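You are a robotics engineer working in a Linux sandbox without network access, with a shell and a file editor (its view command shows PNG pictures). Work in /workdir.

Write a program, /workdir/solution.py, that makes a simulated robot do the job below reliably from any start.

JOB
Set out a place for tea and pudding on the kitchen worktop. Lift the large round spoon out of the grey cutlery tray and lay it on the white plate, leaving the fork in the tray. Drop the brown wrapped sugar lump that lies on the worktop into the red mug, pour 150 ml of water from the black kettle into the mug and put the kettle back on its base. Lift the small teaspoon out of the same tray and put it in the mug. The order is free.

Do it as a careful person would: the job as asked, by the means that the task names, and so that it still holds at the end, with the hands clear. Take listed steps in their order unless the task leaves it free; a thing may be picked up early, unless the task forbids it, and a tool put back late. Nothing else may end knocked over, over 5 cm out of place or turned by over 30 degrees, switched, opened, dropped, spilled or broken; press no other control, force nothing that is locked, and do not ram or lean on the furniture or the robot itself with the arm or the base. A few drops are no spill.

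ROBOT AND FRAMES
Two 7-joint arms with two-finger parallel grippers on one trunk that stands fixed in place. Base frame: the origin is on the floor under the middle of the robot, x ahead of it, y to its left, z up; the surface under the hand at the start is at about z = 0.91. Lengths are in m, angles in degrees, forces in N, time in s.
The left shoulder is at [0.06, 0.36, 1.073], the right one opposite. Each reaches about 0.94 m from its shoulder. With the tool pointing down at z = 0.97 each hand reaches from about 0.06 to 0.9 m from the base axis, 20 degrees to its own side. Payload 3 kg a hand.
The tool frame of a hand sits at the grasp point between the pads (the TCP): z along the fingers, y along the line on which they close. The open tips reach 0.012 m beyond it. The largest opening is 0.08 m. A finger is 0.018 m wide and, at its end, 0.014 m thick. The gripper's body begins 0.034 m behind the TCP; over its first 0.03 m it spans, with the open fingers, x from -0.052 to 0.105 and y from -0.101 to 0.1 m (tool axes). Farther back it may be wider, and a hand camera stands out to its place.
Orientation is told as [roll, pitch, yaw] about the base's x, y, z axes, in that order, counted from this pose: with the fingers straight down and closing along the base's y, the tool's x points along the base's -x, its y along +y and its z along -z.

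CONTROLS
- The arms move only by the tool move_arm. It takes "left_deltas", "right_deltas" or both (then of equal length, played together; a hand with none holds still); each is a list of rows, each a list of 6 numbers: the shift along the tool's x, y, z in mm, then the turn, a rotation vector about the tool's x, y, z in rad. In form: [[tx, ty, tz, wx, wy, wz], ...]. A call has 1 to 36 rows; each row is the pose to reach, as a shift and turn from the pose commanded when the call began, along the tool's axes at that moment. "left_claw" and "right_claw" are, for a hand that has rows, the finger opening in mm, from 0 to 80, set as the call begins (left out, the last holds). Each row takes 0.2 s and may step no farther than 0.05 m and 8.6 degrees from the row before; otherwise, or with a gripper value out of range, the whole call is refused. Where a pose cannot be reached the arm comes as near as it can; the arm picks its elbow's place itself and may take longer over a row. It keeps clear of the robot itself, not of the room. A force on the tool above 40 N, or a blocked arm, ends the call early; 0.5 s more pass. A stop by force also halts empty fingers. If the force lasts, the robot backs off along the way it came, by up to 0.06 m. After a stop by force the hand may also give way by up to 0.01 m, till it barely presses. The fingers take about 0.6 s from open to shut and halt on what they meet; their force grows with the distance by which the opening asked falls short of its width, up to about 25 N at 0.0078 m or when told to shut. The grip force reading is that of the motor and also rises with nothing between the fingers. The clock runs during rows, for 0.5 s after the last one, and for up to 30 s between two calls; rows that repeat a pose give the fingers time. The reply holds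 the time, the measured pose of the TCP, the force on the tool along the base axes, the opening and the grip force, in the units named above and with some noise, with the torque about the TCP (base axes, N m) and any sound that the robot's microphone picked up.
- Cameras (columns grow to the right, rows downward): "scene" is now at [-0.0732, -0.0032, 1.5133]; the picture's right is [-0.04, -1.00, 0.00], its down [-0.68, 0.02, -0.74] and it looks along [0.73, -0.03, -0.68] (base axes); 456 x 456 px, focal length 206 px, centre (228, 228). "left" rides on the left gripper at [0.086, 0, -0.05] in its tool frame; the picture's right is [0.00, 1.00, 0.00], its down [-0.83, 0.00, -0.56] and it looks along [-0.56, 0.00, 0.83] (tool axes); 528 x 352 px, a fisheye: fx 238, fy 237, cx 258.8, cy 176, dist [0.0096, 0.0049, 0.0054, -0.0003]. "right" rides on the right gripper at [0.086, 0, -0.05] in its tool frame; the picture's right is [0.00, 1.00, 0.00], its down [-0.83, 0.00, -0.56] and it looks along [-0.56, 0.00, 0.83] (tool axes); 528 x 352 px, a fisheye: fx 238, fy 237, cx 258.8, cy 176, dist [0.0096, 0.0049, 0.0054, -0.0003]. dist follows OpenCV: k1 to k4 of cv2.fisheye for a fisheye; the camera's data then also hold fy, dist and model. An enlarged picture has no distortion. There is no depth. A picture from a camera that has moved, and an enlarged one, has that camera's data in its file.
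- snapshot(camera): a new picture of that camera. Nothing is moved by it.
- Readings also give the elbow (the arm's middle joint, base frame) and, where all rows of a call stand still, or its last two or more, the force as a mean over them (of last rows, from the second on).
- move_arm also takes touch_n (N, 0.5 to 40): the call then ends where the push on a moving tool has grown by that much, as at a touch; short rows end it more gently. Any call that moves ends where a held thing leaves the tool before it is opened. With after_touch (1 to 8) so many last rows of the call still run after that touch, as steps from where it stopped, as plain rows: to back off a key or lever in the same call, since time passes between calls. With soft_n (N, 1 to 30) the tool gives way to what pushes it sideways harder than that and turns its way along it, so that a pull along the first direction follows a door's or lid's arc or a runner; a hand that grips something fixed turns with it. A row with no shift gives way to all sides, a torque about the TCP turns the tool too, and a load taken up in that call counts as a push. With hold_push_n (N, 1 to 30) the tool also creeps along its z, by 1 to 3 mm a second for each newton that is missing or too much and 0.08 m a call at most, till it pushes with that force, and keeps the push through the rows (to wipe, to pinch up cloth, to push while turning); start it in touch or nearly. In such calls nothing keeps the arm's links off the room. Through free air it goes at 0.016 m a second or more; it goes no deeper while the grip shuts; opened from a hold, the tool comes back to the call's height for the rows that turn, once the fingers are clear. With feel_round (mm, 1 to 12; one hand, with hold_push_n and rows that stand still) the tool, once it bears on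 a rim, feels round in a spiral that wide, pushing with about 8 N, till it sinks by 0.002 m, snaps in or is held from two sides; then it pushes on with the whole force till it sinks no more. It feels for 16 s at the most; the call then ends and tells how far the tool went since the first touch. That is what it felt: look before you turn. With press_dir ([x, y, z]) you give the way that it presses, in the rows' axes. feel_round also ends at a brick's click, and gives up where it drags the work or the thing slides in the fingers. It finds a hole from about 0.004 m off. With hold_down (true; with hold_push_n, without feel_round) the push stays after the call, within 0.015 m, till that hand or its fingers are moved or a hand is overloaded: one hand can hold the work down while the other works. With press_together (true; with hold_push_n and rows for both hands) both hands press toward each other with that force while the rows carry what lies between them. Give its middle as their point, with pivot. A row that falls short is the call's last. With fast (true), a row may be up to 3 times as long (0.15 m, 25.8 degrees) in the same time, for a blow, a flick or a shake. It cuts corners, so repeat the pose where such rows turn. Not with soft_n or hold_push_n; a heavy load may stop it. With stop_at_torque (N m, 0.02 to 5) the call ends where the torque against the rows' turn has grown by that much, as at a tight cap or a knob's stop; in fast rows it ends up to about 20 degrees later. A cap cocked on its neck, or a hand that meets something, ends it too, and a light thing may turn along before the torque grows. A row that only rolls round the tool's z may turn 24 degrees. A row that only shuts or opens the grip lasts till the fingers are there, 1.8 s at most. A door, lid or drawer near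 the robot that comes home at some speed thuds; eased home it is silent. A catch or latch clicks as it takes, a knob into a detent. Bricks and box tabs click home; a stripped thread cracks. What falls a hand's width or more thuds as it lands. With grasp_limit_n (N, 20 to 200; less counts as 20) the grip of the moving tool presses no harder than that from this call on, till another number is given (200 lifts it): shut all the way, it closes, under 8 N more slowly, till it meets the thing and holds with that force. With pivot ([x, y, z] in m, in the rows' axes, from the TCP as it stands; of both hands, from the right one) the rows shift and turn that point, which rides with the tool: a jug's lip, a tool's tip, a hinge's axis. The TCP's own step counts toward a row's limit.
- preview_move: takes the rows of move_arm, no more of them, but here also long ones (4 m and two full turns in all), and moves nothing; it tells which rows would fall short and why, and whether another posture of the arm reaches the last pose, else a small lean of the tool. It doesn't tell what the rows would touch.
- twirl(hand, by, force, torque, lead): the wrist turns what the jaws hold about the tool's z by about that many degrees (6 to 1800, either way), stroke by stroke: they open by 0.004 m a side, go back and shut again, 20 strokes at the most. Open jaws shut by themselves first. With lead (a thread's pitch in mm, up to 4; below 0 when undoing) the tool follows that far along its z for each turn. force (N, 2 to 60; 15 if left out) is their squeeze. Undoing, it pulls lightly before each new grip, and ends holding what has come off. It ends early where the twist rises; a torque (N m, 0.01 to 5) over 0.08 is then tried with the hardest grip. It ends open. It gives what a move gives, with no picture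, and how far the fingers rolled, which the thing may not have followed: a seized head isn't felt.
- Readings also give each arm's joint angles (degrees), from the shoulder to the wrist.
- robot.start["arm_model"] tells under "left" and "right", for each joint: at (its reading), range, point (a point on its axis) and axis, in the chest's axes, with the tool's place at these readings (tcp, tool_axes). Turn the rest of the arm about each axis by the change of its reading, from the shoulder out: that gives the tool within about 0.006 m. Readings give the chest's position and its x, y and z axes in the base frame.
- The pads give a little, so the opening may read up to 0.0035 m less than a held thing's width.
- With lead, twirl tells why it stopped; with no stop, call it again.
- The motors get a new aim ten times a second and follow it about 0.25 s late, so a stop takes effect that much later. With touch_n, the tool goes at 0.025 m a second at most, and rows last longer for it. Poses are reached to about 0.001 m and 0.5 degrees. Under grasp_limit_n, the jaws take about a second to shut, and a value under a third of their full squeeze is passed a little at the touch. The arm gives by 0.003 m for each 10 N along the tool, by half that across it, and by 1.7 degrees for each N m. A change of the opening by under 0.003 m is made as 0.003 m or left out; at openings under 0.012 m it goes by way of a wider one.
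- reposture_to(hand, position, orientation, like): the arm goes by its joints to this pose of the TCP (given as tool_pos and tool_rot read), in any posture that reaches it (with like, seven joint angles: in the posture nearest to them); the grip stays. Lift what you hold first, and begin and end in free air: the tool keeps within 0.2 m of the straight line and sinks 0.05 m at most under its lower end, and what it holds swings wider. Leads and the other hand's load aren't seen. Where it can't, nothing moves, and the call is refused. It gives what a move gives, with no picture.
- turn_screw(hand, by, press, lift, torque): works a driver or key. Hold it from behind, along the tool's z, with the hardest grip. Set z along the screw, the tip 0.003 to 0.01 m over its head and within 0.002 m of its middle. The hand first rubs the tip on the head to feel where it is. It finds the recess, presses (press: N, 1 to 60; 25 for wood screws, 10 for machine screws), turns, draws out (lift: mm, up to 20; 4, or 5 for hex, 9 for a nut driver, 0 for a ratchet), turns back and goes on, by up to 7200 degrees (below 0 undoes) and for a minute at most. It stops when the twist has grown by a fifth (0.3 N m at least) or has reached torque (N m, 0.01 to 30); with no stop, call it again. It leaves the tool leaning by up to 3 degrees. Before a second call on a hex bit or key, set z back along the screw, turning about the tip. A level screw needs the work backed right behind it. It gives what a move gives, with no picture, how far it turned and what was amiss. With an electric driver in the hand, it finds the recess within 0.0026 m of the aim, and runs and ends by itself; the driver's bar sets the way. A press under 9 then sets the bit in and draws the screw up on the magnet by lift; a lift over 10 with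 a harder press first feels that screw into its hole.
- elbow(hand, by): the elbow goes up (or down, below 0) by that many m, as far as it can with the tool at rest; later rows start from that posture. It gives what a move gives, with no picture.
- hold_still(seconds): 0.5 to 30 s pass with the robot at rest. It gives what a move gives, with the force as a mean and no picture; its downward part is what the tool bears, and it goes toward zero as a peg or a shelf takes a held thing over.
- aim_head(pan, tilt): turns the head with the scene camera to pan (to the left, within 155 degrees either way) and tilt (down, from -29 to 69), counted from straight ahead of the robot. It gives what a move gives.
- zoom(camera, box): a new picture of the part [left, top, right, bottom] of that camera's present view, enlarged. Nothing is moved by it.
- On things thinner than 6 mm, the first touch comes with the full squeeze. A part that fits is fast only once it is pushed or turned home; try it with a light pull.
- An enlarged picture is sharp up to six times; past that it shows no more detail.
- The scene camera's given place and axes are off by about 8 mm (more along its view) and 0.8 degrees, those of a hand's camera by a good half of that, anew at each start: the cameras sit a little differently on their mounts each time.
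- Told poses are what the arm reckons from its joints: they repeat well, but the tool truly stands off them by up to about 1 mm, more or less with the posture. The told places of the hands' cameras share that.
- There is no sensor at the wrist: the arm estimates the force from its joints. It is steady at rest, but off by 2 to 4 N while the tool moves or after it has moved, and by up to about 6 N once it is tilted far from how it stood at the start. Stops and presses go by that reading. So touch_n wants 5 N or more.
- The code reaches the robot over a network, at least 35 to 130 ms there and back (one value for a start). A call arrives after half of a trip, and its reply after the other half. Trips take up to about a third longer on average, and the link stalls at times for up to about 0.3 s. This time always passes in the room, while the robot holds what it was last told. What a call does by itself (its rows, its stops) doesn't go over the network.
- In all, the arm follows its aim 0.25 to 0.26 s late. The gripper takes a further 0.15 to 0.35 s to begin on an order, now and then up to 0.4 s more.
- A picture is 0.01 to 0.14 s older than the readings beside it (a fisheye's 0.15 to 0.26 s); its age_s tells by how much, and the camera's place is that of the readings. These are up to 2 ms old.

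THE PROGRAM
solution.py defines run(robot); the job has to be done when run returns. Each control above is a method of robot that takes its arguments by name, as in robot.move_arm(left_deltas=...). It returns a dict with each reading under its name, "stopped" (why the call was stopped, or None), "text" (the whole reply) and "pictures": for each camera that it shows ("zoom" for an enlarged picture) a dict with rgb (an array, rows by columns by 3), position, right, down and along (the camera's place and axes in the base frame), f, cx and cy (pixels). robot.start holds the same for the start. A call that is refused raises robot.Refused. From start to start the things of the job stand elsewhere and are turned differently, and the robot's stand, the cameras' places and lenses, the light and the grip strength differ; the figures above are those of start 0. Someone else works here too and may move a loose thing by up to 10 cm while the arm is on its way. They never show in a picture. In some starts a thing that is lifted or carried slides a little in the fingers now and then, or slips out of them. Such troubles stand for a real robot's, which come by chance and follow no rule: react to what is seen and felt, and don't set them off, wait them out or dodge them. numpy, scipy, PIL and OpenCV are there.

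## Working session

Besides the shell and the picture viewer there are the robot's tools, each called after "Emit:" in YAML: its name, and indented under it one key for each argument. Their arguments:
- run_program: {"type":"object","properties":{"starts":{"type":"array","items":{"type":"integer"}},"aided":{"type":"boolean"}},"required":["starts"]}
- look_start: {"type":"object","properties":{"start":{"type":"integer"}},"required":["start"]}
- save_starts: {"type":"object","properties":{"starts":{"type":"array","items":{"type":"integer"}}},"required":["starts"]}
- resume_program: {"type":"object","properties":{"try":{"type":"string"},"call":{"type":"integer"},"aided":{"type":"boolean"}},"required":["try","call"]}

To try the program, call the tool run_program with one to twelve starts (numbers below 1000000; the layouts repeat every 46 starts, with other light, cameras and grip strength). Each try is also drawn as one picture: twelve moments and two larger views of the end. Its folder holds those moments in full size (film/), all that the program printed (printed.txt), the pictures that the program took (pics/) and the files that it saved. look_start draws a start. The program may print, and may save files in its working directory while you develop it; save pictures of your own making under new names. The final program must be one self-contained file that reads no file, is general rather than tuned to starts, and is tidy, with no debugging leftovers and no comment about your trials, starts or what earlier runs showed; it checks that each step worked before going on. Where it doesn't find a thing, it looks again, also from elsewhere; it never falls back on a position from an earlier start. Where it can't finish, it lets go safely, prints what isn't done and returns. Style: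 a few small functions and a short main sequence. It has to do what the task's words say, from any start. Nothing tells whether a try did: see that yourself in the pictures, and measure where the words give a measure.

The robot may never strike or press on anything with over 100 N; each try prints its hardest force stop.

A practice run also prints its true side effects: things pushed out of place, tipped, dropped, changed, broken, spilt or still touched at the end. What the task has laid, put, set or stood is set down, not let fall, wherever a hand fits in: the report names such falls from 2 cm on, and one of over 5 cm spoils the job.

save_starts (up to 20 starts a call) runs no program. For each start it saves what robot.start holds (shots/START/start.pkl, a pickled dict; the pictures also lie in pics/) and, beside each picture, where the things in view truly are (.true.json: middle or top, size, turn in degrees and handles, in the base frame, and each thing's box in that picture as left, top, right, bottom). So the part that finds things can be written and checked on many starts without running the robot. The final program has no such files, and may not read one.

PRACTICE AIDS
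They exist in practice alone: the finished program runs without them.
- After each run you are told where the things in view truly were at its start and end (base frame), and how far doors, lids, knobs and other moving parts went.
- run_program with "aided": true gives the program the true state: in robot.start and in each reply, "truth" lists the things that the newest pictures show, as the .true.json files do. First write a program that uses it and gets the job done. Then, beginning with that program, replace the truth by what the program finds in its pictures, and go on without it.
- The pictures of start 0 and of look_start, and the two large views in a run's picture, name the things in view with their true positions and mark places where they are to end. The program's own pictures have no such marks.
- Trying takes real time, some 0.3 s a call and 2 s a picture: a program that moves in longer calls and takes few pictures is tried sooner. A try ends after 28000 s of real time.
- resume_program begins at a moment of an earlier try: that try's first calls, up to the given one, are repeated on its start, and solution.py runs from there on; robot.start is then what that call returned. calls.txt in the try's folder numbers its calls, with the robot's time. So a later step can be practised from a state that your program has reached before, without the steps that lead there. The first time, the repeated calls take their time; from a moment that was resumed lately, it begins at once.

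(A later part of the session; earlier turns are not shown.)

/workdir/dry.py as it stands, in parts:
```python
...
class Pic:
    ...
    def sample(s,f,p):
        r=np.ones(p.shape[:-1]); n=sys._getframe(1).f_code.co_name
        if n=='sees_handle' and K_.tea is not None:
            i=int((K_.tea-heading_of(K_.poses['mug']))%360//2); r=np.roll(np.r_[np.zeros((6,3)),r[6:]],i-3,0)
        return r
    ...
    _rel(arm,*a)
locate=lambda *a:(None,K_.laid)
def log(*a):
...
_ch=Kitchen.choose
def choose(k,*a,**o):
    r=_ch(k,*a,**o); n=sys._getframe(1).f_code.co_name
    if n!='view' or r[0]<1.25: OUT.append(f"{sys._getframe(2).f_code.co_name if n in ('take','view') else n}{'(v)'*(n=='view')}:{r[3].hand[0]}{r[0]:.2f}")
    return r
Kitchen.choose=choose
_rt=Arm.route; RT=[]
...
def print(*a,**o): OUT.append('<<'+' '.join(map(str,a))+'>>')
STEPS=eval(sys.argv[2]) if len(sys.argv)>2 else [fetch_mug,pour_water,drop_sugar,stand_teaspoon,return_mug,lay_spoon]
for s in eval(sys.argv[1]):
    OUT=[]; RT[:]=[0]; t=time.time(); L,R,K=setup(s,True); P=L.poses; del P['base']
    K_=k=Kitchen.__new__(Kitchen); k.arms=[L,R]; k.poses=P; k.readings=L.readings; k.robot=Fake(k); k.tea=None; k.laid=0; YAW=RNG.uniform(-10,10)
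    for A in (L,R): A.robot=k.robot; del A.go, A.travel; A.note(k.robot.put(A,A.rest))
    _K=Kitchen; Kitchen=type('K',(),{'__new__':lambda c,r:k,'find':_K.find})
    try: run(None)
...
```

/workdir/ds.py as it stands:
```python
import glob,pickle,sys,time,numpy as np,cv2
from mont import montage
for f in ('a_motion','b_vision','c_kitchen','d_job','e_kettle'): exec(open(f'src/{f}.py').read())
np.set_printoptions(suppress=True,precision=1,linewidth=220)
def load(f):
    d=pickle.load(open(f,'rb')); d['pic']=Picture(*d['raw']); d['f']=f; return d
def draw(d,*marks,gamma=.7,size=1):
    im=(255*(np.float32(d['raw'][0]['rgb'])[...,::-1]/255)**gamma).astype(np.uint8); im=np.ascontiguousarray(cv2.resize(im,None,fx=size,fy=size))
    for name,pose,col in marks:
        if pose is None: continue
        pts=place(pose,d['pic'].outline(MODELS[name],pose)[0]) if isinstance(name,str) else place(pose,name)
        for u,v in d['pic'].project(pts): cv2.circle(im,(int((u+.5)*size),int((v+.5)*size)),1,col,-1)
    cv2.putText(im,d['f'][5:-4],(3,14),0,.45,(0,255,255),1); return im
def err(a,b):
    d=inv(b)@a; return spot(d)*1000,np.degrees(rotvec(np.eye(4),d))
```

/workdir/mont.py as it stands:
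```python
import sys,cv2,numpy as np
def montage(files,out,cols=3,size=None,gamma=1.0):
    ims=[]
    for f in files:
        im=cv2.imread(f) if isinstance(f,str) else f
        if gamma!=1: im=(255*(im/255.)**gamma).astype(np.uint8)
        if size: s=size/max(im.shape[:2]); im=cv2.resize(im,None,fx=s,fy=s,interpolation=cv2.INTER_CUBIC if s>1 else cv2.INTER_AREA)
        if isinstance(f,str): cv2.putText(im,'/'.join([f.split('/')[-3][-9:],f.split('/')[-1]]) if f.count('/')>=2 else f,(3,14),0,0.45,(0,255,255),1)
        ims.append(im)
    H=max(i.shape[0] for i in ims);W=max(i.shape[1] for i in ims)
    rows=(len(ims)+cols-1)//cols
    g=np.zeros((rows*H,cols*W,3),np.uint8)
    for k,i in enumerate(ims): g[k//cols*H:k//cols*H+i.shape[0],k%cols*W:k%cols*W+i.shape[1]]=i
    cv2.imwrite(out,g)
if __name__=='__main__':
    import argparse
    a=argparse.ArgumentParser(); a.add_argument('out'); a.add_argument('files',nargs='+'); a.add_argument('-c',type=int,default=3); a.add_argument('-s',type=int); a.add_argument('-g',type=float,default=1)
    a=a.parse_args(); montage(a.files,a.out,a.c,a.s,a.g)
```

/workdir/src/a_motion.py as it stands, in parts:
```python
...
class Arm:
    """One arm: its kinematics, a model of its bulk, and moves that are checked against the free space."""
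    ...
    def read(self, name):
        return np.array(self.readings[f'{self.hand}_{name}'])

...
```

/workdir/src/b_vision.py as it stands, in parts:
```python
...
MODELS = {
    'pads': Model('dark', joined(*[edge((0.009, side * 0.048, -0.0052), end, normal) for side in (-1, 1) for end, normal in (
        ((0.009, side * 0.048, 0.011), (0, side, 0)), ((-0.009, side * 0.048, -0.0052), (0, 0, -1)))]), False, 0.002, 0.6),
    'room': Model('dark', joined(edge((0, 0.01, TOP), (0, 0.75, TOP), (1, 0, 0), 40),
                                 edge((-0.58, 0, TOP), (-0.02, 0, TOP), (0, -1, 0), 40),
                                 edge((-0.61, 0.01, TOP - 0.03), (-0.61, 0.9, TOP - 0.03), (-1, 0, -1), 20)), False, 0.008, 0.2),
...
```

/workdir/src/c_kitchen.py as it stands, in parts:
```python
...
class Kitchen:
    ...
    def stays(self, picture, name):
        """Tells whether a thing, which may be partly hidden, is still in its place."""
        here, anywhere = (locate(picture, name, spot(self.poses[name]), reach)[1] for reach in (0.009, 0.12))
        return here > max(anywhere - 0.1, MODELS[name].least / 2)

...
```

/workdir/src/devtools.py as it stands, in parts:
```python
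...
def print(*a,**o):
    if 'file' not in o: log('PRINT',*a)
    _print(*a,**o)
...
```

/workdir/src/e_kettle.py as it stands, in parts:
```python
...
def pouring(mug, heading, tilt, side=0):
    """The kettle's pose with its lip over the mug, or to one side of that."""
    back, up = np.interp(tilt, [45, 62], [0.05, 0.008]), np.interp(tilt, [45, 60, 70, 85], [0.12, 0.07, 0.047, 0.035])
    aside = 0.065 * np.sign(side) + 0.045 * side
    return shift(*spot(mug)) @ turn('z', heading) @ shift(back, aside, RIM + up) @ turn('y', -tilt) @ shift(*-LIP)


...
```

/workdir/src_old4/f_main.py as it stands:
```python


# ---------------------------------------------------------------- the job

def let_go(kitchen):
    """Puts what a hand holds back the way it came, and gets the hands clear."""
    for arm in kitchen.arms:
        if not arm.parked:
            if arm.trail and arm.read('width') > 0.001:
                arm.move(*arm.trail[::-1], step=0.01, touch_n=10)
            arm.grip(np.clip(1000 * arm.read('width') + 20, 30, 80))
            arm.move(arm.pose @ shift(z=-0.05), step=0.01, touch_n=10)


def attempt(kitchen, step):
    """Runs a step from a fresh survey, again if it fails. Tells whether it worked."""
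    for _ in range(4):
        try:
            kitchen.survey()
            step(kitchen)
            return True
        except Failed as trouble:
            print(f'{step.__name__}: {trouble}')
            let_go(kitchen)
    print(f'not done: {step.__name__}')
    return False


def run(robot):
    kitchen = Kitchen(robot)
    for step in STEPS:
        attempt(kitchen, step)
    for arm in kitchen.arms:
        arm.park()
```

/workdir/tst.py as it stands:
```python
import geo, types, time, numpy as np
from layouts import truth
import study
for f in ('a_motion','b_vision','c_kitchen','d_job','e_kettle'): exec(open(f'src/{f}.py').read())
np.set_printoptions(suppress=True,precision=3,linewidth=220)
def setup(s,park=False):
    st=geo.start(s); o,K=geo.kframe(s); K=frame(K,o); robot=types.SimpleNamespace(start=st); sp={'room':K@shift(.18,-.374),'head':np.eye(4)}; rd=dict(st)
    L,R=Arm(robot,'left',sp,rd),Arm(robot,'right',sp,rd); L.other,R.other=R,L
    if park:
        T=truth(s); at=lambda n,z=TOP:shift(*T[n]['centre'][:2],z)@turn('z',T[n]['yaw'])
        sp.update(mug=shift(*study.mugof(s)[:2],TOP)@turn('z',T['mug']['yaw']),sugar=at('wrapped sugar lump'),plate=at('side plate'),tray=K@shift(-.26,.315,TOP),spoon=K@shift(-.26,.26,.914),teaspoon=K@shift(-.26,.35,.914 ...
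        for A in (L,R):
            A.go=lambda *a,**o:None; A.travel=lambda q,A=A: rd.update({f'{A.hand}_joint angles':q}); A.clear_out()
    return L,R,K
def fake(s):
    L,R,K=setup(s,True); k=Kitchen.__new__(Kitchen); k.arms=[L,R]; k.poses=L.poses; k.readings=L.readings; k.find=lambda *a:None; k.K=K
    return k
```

View /workdir/mine/w1.png

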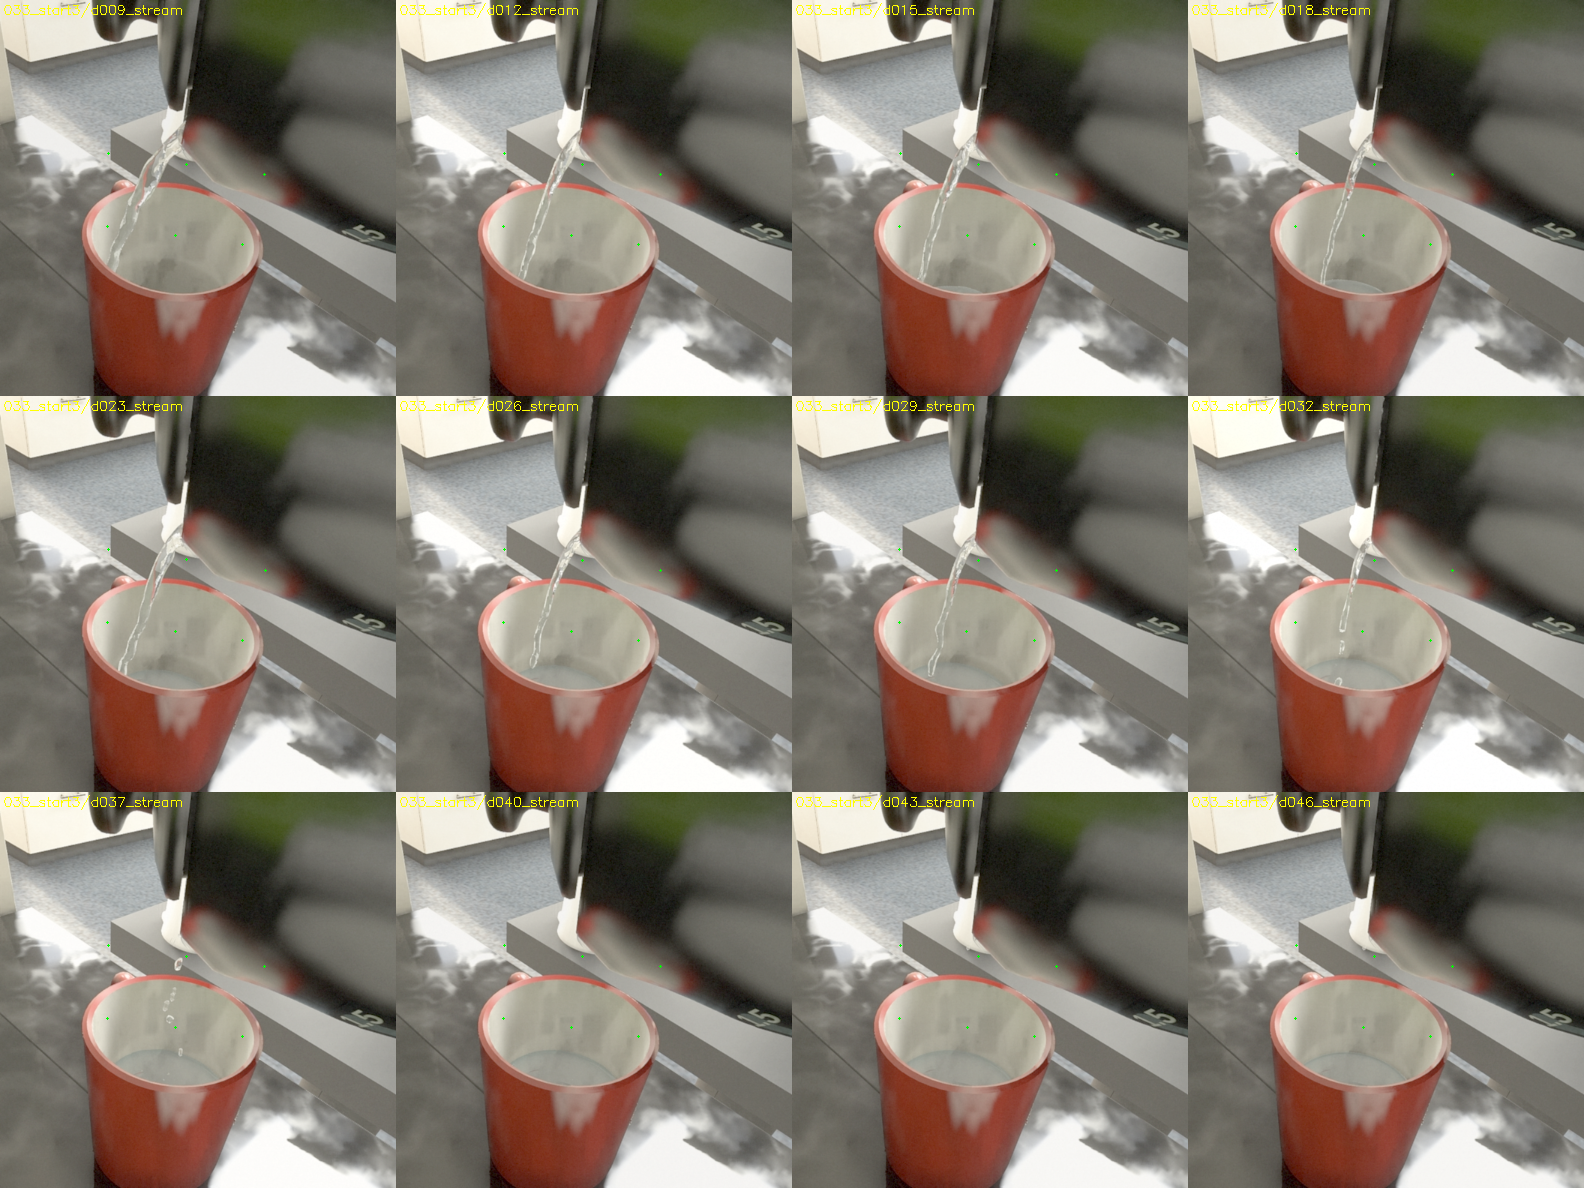

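```bash
cd /workdir; export OMP_NUM_THREADS=1 OPENBLAS_NUM_THREADS=1; cat > ed.py <<'E'
def edit(f,*pairs):
    s=open(f).read()
    for a,b in pairs:
        assert s.count(a)==1,(f,a,s.count(a))
        s=s.replace(a,b)
    open(f,'w').write(s)
E
python3 - <<'E'
from ed import edit
edit('src/e_kettle.py',("[0.12, 0.07, 0.047, 0.035]","[0.12, 0.07, 0.044, 0.029]"))
edit('src/c_kitchen.py',("        return here > max(anywhere - 0.1, MODELS[name].least / 2)","        return here > MODELS[name].least / 4 and anywhere < max(here + 0.1, MODELS[name].least)"))
edit('dry.py',
("if n=='sees_handle'","if n=='teaspoon_in_mug'"),
("locate=lambda *a:(None,K_.laid)","locate=lambda *a:(K_.poses['plate'],K_.laid)"),
("""    r=_ch(k,*a,**o); n=sys._getframe(1).f_code.co_name
    if n!='view' or r[0]<1.25: OUT.append(f"{sys._getframe(2).f_code.co_name if n in ('take','view') else n}{'(v)'*(n=='view')}:{r[3].hand[0]}{r[0]:.2f}")
    return r
""","""    M[:]=[]; r=_ch(k,*a,**o); n=a[0].replace('the ','').replace('handle ','').replace(' kettle','').replace(' ','_')
    if max(M)<1.25 or len(M)>2 or n in('pour','turn','lift'): OUT.append(f"{n}:{r[2].hand[0]}{max(M):.2f}{'+'*((len(M)-1)//2)}")
    return r
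M=[]; _pl=Arm.plan
def plan(*a,**o): r=_pl(*a,**o); M.append(r[0]); return r
Arm.plan=plan
"""),
("STEPS=eval(sys.argv[2]) if len(sys.argv)>2 else [fetch_mug,pour_water,drop_sugar,stand_teaspoon,return_mug,lay_spoon]","STEPS=eval(sys.argv[2]) if len(sys.argv)>2 else STEPS"),
("k.tea=None;","k.tea=None; k.volume=0;"),
("'find':_K.find}","'find':_K.find,'survey':survey}"))
E
(python3 -W ignore dry.py 'range(0,46,2)' > mine/dry_a.txt 2>&1 &) ; (python3 -W ignore dry.py 'range(1,46,2)' > mine/dry_b.txt 2>&1 &) ; sleep 400; cat mine/dry_a.txt mine/dry_b.txt | cut -c1-400
```

```text
0 pour:r1.54 turn:r1.39 turn:r1.57 lift:r1.52 mug:l1.21 | legs 110 4445 worst 0.031 60s route 7 max 1.0
2 pour:r1.52 turn:r1.29 turn:l1.56 lift:r1.49 | legs 124 4562 worst 0.009 67s route 12 max 2.6
4 pour:r1.50 turn:r1.21+ turn:r1.56 lift:r1.48 | legs 73 2943 worst 0.023 51s route 1 max 0.2
6 pour:l1.51 turn:l1.50 lift:l1.50 teaspoon:l1.24 | legs 64 2345 worst 0.017 50s route 1 max 0.1
8 pour:r1.54 turn:r1.40 turn:r1.57 lift:r1.53 | legs 76 2787 worst 0.029 53s route 1 max 0.1
10 pour:r1.52 turn:r1.27 turn:r1.56 lift:r1.48 <<no arm can carry the kettle on>> pour:r1.54 turn:l1.53 lift:r1.51 | legs 130 5198 worst 0.027 97s route 8 max 0.9
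1 pour:r1.42 turn:l1.37 turn:l1.57 lift:r1.41 teaspoon:r1.17++ | legs 92 3366 worst 0.019 85s route 3 max 0.3
3 pour:r1.50 turn:r1.49 turn:r1.58 lift:r1.49 !set_kettle_down miss 0.005 gap 0.041 !set_kettle_down miss 0.005 gap 0.040 !set_kettle_down miss 0.003 gap 0.027 !set_kettle_down miss 0.003 gap 0.025 !set_kettle_down miss 0.004 gap 0.023 !set_kettle_down miss 0.004 gap 0.021 <<no arm can carry the kettle on>> pour:r1.52 turn:l1.55 lift:r1.47 pour:r1.51 lift:r1.48 pour:r1.48 turn:l1.54 lift:r1.46 mug
5 pour:r1.46 turn:r1.21 turn:r1.56 lift:r1.45 | legs 88 3326 worst 0.019 55s route 2 max 0.3
7 pour:r1.52 turn:r1.39 turn:r1.56 lift:l1.31 !aim miss 0.000 gap -0.001 !aim miss 0.000 gap -0.003 !aim miss 0.000 gap -0.005 !aim miss 0.000 gap -0.008 !aim miss 0.000 gap -0.004 !aim miss 0.000 gap -0.010 !aim miss 0.000 gap -0.002 | legs 106 4150 worst 0.034 57s route 3 max 0.4
```

```bash
cd /workdir; for r in runs/02[0-5]_start*; do [ -f $r/log.txt ] && echo $r && grep "in hand" $r/log.txt | sed 's/.*tcp/tcp/' | cut -c1-100 | awk 'NR<=3 || NR==6'; done 2>/dev/null | head -50; cat mine/dry_a.txt mine/dry_b.txt | cut -c1-300 | tail -n +7 | grep -v "^[1357] "
```

```text
runs/024_start0
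runs/024_start3
runs/025_start0
tcp [100.9  -4.7 148.2] dir [-9.6  6.3 -1.3] err [ 9.1  1.2 -0.1] rot [ 0.6 -6.3  1.2] true tilt [2.
tcp [106.7  -3.2 121.6] dir [-7.8  1.9 -4.3] err [-10.4   0.8  34.2] rot [ 2.9 -1.6  2.8] true tilt 
tcp [104.9  -4.  155.3] dir [-14.3  -1.7  -1.7] err [ 5.4  8.4 -5.9] rot [ 1.3 -5.8 -2.6] true tilt 
tcp [111.8  -8.5 158.4] dir [ -4.6 -19.3  -2.4] err [-40.2  -9.9  17.9] rot [0.3 8.2 7.4] true tilt 
runs/025_start3
tcp [ 91.2 -17.9 142.5] dir [-34.3   9.6   4.2] err [24.1  1.9  2.2] rot [ 1.9 -7.2  7. ] true tilt 
tcp [ 89.8 -17.9 114.8] dir [-28.1  10.5  -3.5] err [13.8  2.1 36.1] rot [ 7.7 -4.  12.9] true tilt 
tcp [ 98.5 -13.2 143.8] dir [-32.    3.7   1.3] err [23.3 -4.3  1.7] rot [-1.4 -9.4  3. ] true tilt 
tcp [109.2  -8.8 154.3] dir [-37.2  -9.9  -3.9] err [-15.9  -4.    8.8] rot [-2.5  1.9 -2.2] true ti
```

```bash
cd /workdir; export OMP_NUM_THREADS=1 OPENBLAS_NUM_THREADS=1; cat > w4.py <<'E'
from ds import *
for r in ['024_start0','024_start3','025_start0','025_start3','027_start0','027_start3']:
    out=[]
    for f in sorted(glob.glob(f'runs/{r}/d*.pkl')):
        d=pickle.load(open(f,'rb'))
        if d['what'] in('view','survey','take','bring') or d['true'].get('kettle') is None or d.get('camera','right')=='scene': continue
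        g=inv(d['true']['kettle'])@d['tools'][d.get('camera','right')]
        out.append('%s %s'%(d['what'][:4],np.degrees([np.arctan2(g[1,2],-g[0,2]),np.arcsin(g[2,2]),np.arcsin(g[2,1])]).round().astype(int)))
    print(r,*dict.fromkeys(out))
E
python3 w4.py | cut -c1-700; sleep 300; cat mine/dry_a.txt mine/dry_b.txt | cut -c1-260
```

```text
024_start0
024_start3 move [147 -66   0]
025_start0 move [119 -73   1] lay_ [-57 -85   0] stro [ 51 -33 -24] stro [  6 -46  -1] lift [-5 -3  0] lift [-11   0  -2] pour [-11   0  -2] gaug [-11  -7  -1] pour [-12  -8  -2] pour [-11 -11  -1] pour [-12 -11  -1] pour [-11 -12  -1] pour [-11 -13  -1] gaug [-11 -13  -1] set_ [-13  -6  -3] stan [-106  -38   21]
025_start3 move [148 -65   0] lay_ [-22 -85   0] stro [ 58 -37 -22] stro [ -1 -44   3] lift [-30  -3   0] lift [-41   3   1] pour [-41   3   1] gaug [-41   1  -2] pour [-35  -3  -5] pour [-33  -5  -5] pour [-34  -6  -5] pour [-35  -7  -5] pour [-38  -8  -4] pour [-38  -9  -4] pour [-39  -9  -4] pour [-38 -10  -4] pour [-39 -10  -4] gaug [-39 -10  -4] gaug [-39 -11  -4] pour [-39 -11  -4] set_ [-41  -4  -2] set_ [-41  -3  -2]
027_start0 seiz [0 0 0] pour [-1  3  0] pour [-2 -9 -1] pour [ -2 -10  -1] set_ [-2  0 -1] set_ [-2  1 -1] seiz [1 0 0] pour [0 0 0] pour [-1 -9 -1] set_ [-1 -1 -1] set_ [-1  0 -1]
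027_start3 seiz [-3  0  0] pour [-4  0  0] pour [-5 -9 -1] pour [ -5 -10   0] pour [ -5 -10  -1] pour [ -5 -11   0] pour [ -5 -12   0] pour [ -6 -12   0] set_ [-6 -1 -1] set_ [-6  0 -1] set_ [-6 -1 -2]
0 pour:r1.54 turn:r1.39 turn:r1.57 lift:r1.52 mug:l1.21 | legs 110 4445 worst 0.031 60s route 7 max 1.0
2 pour:r1.52 turn:r1.29 turn:l1.56 lift:r1.49 | legs 124 4562 worst 0.009 67s route 12 max 2.6
4 pour:r1.50 turn:r1.21+ turn:r1.56 lift:r1.48 | legs 73 2943 worst 0.023 51s route 1 max 0.2
6 pour:l1.51 turn:l1.50 lift:l1.50 teaspoon:l1.24 | legs 64 2345 worst 0.017 50s route 1 max 0.1
8 pour:r1.54 turn:r1.40 turn:r1.57 lift:r1.53 | legs 76 2787 worst 0.029 53s route 1 max 0.1
10 pour:r1.52 turn:r1.27 turn:r1.56 lift:r1.48 <<no arm can carry the kettle on>> pour:r1.54 turn:l1.53 lift:r1.51 | legs 130 5198 worst 0.027 97s route 8 max 0.9
12 pour:r1.22 turn:r1.31 lift:r1.22 carry_on:r1.19+ sugar:r1.09++ | legs 90 3275 worst 0.019 81s route 3 max 0.5
14 pour:r1.51 turn:r1.24 turn:r1.55 lift:r1.52 | legs 74 2537 worst 0.024 48s route 1 max 0.1
16 pour:r1.51 turn:l1.47 lift:r1.53 sugar:l1.00++ | legs 97 3653 worst 0.012 79s route 5 max 0.7
18 pour:r1.53 turn:r1.39 turn:r1.57 lift:r1.50 | legs 100 3785 worst 0.033 62s route 6 max 1.4
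20 pour:r1.52 turn:r1.47 lift:r1.53 sugar:l1.21 | legs 88 3427 worst 0.020 53s route 5 max 0.7
1 pour:r1.42 turn:l1.37 turn:l1.57 lift:r1.41 teaspoon:r1.17++ | legs 92 3366 worst 0.019 85s route 3 max 0.3
3 pour:r1.50 turn:r1.49 turn:r1.58 lift:r1.49 !set_kettle_down miss 0.005 gap 0.041 !set_kettle_down miss 0.005 gap 0.040 !set_kettle_down miss 0.003 gap 0.027 !set_kettle_down miss 0.003 gap 0.025 !set_kettle_down miss 0.004 gap 0.023 !set_kettle_down miss 0.
5 pour:r1.46 turn:r1.21 turn:r1.56 lift:r1.45 | legs 88 3326 worst 0.019 55s route 2 max 0.3
7 pour:r1.52 turn:r1.39 turn:r1.56 lift:l1.31 !aim miss 0.000 gap -0.001 !aim miss 0.000 gap -0.003 !aim miss 0.000 gap -0.005 !aim miss 0.000 gap -0.008 !aim miss 0.000 gap -0.004 !aim miss 0.000 gap -0.010 !aim miss 0.000 gap -0.002 | legs 106 4150 worst 0.0
9 pour:r1.34 turn:r1.28 turn:r1.57 lift:r1.37 sugar:r1.21++ | legs 86 3378 worst 0.033 70s route 2 max 0.3
11 pour:r1.53 turn:r1.44 turn:r1.57 lift:r1.52 | legs 100 3995 worst 0.031 52s route 6 max 0.8
13 pour:r1.42 turn:r1.18++ turn:r1.56 lift:r1.41 | legs 73 2763 worst 0.029 74s route 2 max 0.2
15 pour:r1.46 turn:r1.24 turn:l1.54 lift:r1.42 | legs 82 3306 worst 0.034 55s route 1 max 0.2
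17 pour:r1.46 turn:r1.23+ turn:r1.56 lift:r1.42 mug:r1.13++ | legs 81 3294 worst 0.025 78s route 1 max 0.2
```

```bash
cd /workdir; ps aux | grep dry.py | head; ls; ls src; wc -l src/*; cat build.sh; tail -n 60 mine/dry_a.txt; echo ------; tail -n 60 mine/dry_b.txt
```

```text
agent     6876  0.0  0.0   4320  2704 ?        S    08:02   0:00 grep dry.py
__pycache__
build.sh
dev.py
dry.py
ds.py
e1.py
e2.py
e3.py
e4.py
e5.py
e6.py
ed.py
geo.py
kin.py
layouts.py
mine
mont.py
pics
plantest.py
reach.py
rect.py
room.py
runs
shots
solution.py
src
src_old
src_old2
src_old3
src_old4
start0
study.py
study2.py
study3.py
study4.py
study5.py
study6.py
study7.py
t1.py
t10.py
t2.py
t3.py
t4.py
t5.py
t6.py
t7.py
t8.py
t9.py
tst.py
v1.py
v10.py
v11.py
v12.py
v13.py
v14.py
v2.py
v3.py
v4.py
v5.py
v6.py
v7.py
v8.py
v9.py
vt.py
w1.py
w2.py
w3.py
w4.py
a_motion.py
b_vision.py
c_kitchen.py
d_job.py
devtools.py
e_kettle.py
exp1.py
exp2.py
f_main.py
kdev.py
x1.py
x2.py
x3.py
x4.py
  368 src/a_motion.py
  194 src/b_vision.py
  125 src/c_kitchen.py
  225 src/d_job.py
  121 src/devtools.py
  228 src/e_kettle.py
   41 src/exp1.py
   24 src/exp2.py
   41 src/f_main.py
   31 src/kdev.py
   19 src/x1.py
    9 src/x2.py
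   16 src/x3.py
   22 src/x4.py
 1464 total
#!/bin/bash
# usage: build.sh [python list of steps | final]
cd /workdir
if [ "$1" = final ]; then cat src/[a-f]_*.py > solution.py; else cat src/[a-f]_*.py src/devtools.py > solution.py; echo "$1" >> solution.py; fi
python3 -m py_compile solution.py && wc -l solution.py
0 pour:r1.54 turn:r1.39 turn:r1.57 lift:r1.52 mug:l1.21 | legs 110 4445 worst 0.031 60s route 7 max 1.0
2 pour:r1.52 turn:r1.29 turn:l1.56 lift:r1.49 | legs 124 4562 worst 0.009 67s route 12 max 2.6
4 pour:r1.50 turn:r1.21+ turn:r1.56 lift:r1.48 | legs 73 2943 worst 0.023 51s route 1 max 0.2
6 pour:l1.51 turn:l1.50 lift:l1.50 teaspoon:l1.24 | legs 64 2345 worst 0.017 50s route 1 max 0.1
8 pour:r1.54 turn:r1.40 turn:r1.57 lift:r1.53 | legs 76 2787 worst 0.029 53s route 1 max 0.1
10 pour:r1.52 turn:r1.27 turn:r1.56 lift:r1.48 <<no arm can carry the kettle on>> pour:r1.54 turn:l1.53 lift:r1.51 | legs 130 5198 worst 0.027 97s route 8 max 0.9
12 pour:r1.22 turn:r1.31 lift:r1.22 carry_on:r1.19+ sugar:r1.09++ | legs 90 3275 worst 0.019 81s route 3 max 0.5
14 pour:r1.51 turn:r1.24 turn:r1.55 lift:r1.52 | legs 74 2537 worst 0.024 48s route 1 max 0.1
16 pour:r1.51 turn:l1.47 lift:r1.53 sugar:l1.00++ | legs 97 3653 worst 0.012 79s route 5 max 0.7
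18 pour:r1.53 turn:r1.39 turn:r1.57 lift:r1.50 | legs 100 3785 worst 0.033 62s route 6 max 1.4
20 pour:r1.52 turn:r1.47 lift:r1.53 sugar:l1.21 | legs 88 3427 worst 0.020 53s route 5 max 0.7
------
1 pour:r1.42 turn:l1.37 turn:l1.57 lift:r1.41 teaspoon:r1.17++ | legs 92 3366 worst 0.019 85s route 3 max 0.3
3 pour:r1.50 turn:r1.49 turn:r1.58 lift:r1.49 !set_kettle_down miss 0.005 gap 0.041 !set_kettle_down miss 0.005 gap 0.040 !set_kettle_down miss 0.003 gap 0.027 !set_kettle_down miss 0.003 gap 0.025 !set_kettle_down miss 0.004 gap 0.023 !set_kettle_down miss 0.004 gap 0.021 <<no arm can carry the kettle on>> pour:r1.52 turn:l1.55 lift:r1.47 pour:r1.51 lift:r1.48 pour:r1.48 turn:l1.54 lift:r1.46 mug:r0.92++ | legs 204 7837 worst 0.004 181s route 11 max 0.9
5 pour:r1.46 turn:r1.21 turn:r1.56 lift:r1.45 | legs 88 3326 worst 0.019 55s route 2 max 0.3
7 pour:r1.52 turn:r1.39 turn:r1.56 lift:l1.31 !aim miss 0.000 gap -0.001 !aim miss 0.000 gap -0.003 !aim miss 0.000 gap -0.005 !aim miss 0.000 gap -0.008 !aim miss 0.000 gap -0.004 !aim miss 0.000 gap -0.010 !aim miss 0.000 gap -0.002 | legs 106 4150 worst 0.034 57s route 3 max 0.4
9 pour:r1.34 turn:r1.28 turn:r1.57 lift:r1.37 sugar:r1.21++ | legs 86 3378 worst 0.033 70s route 2 max 0.3
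11 pour:r1.53 turn:r1.44 turn:r1.57 lift:r1.52 | legs 100 3995 worst 0.031 52s route 6 max 0.8
13 pour:r1.42 turn:r1.18++ turn:r1.56 lift:r1.41 | legs 73 2763 worst 0.029 74s route 2 max 0.2
15 pour:r1.46 turn:r1.24 turn:l1.54 lift:r1.42 | legs 82 3306 worst 0.034 55s route 1 max 0.2
17 pour:r1.46 turn:r1.23+ turn:r1.56 lift:r1.42 mug:r1.13++ | legs 81 3294 worst 0.025 78s route 1 max 0.2
```

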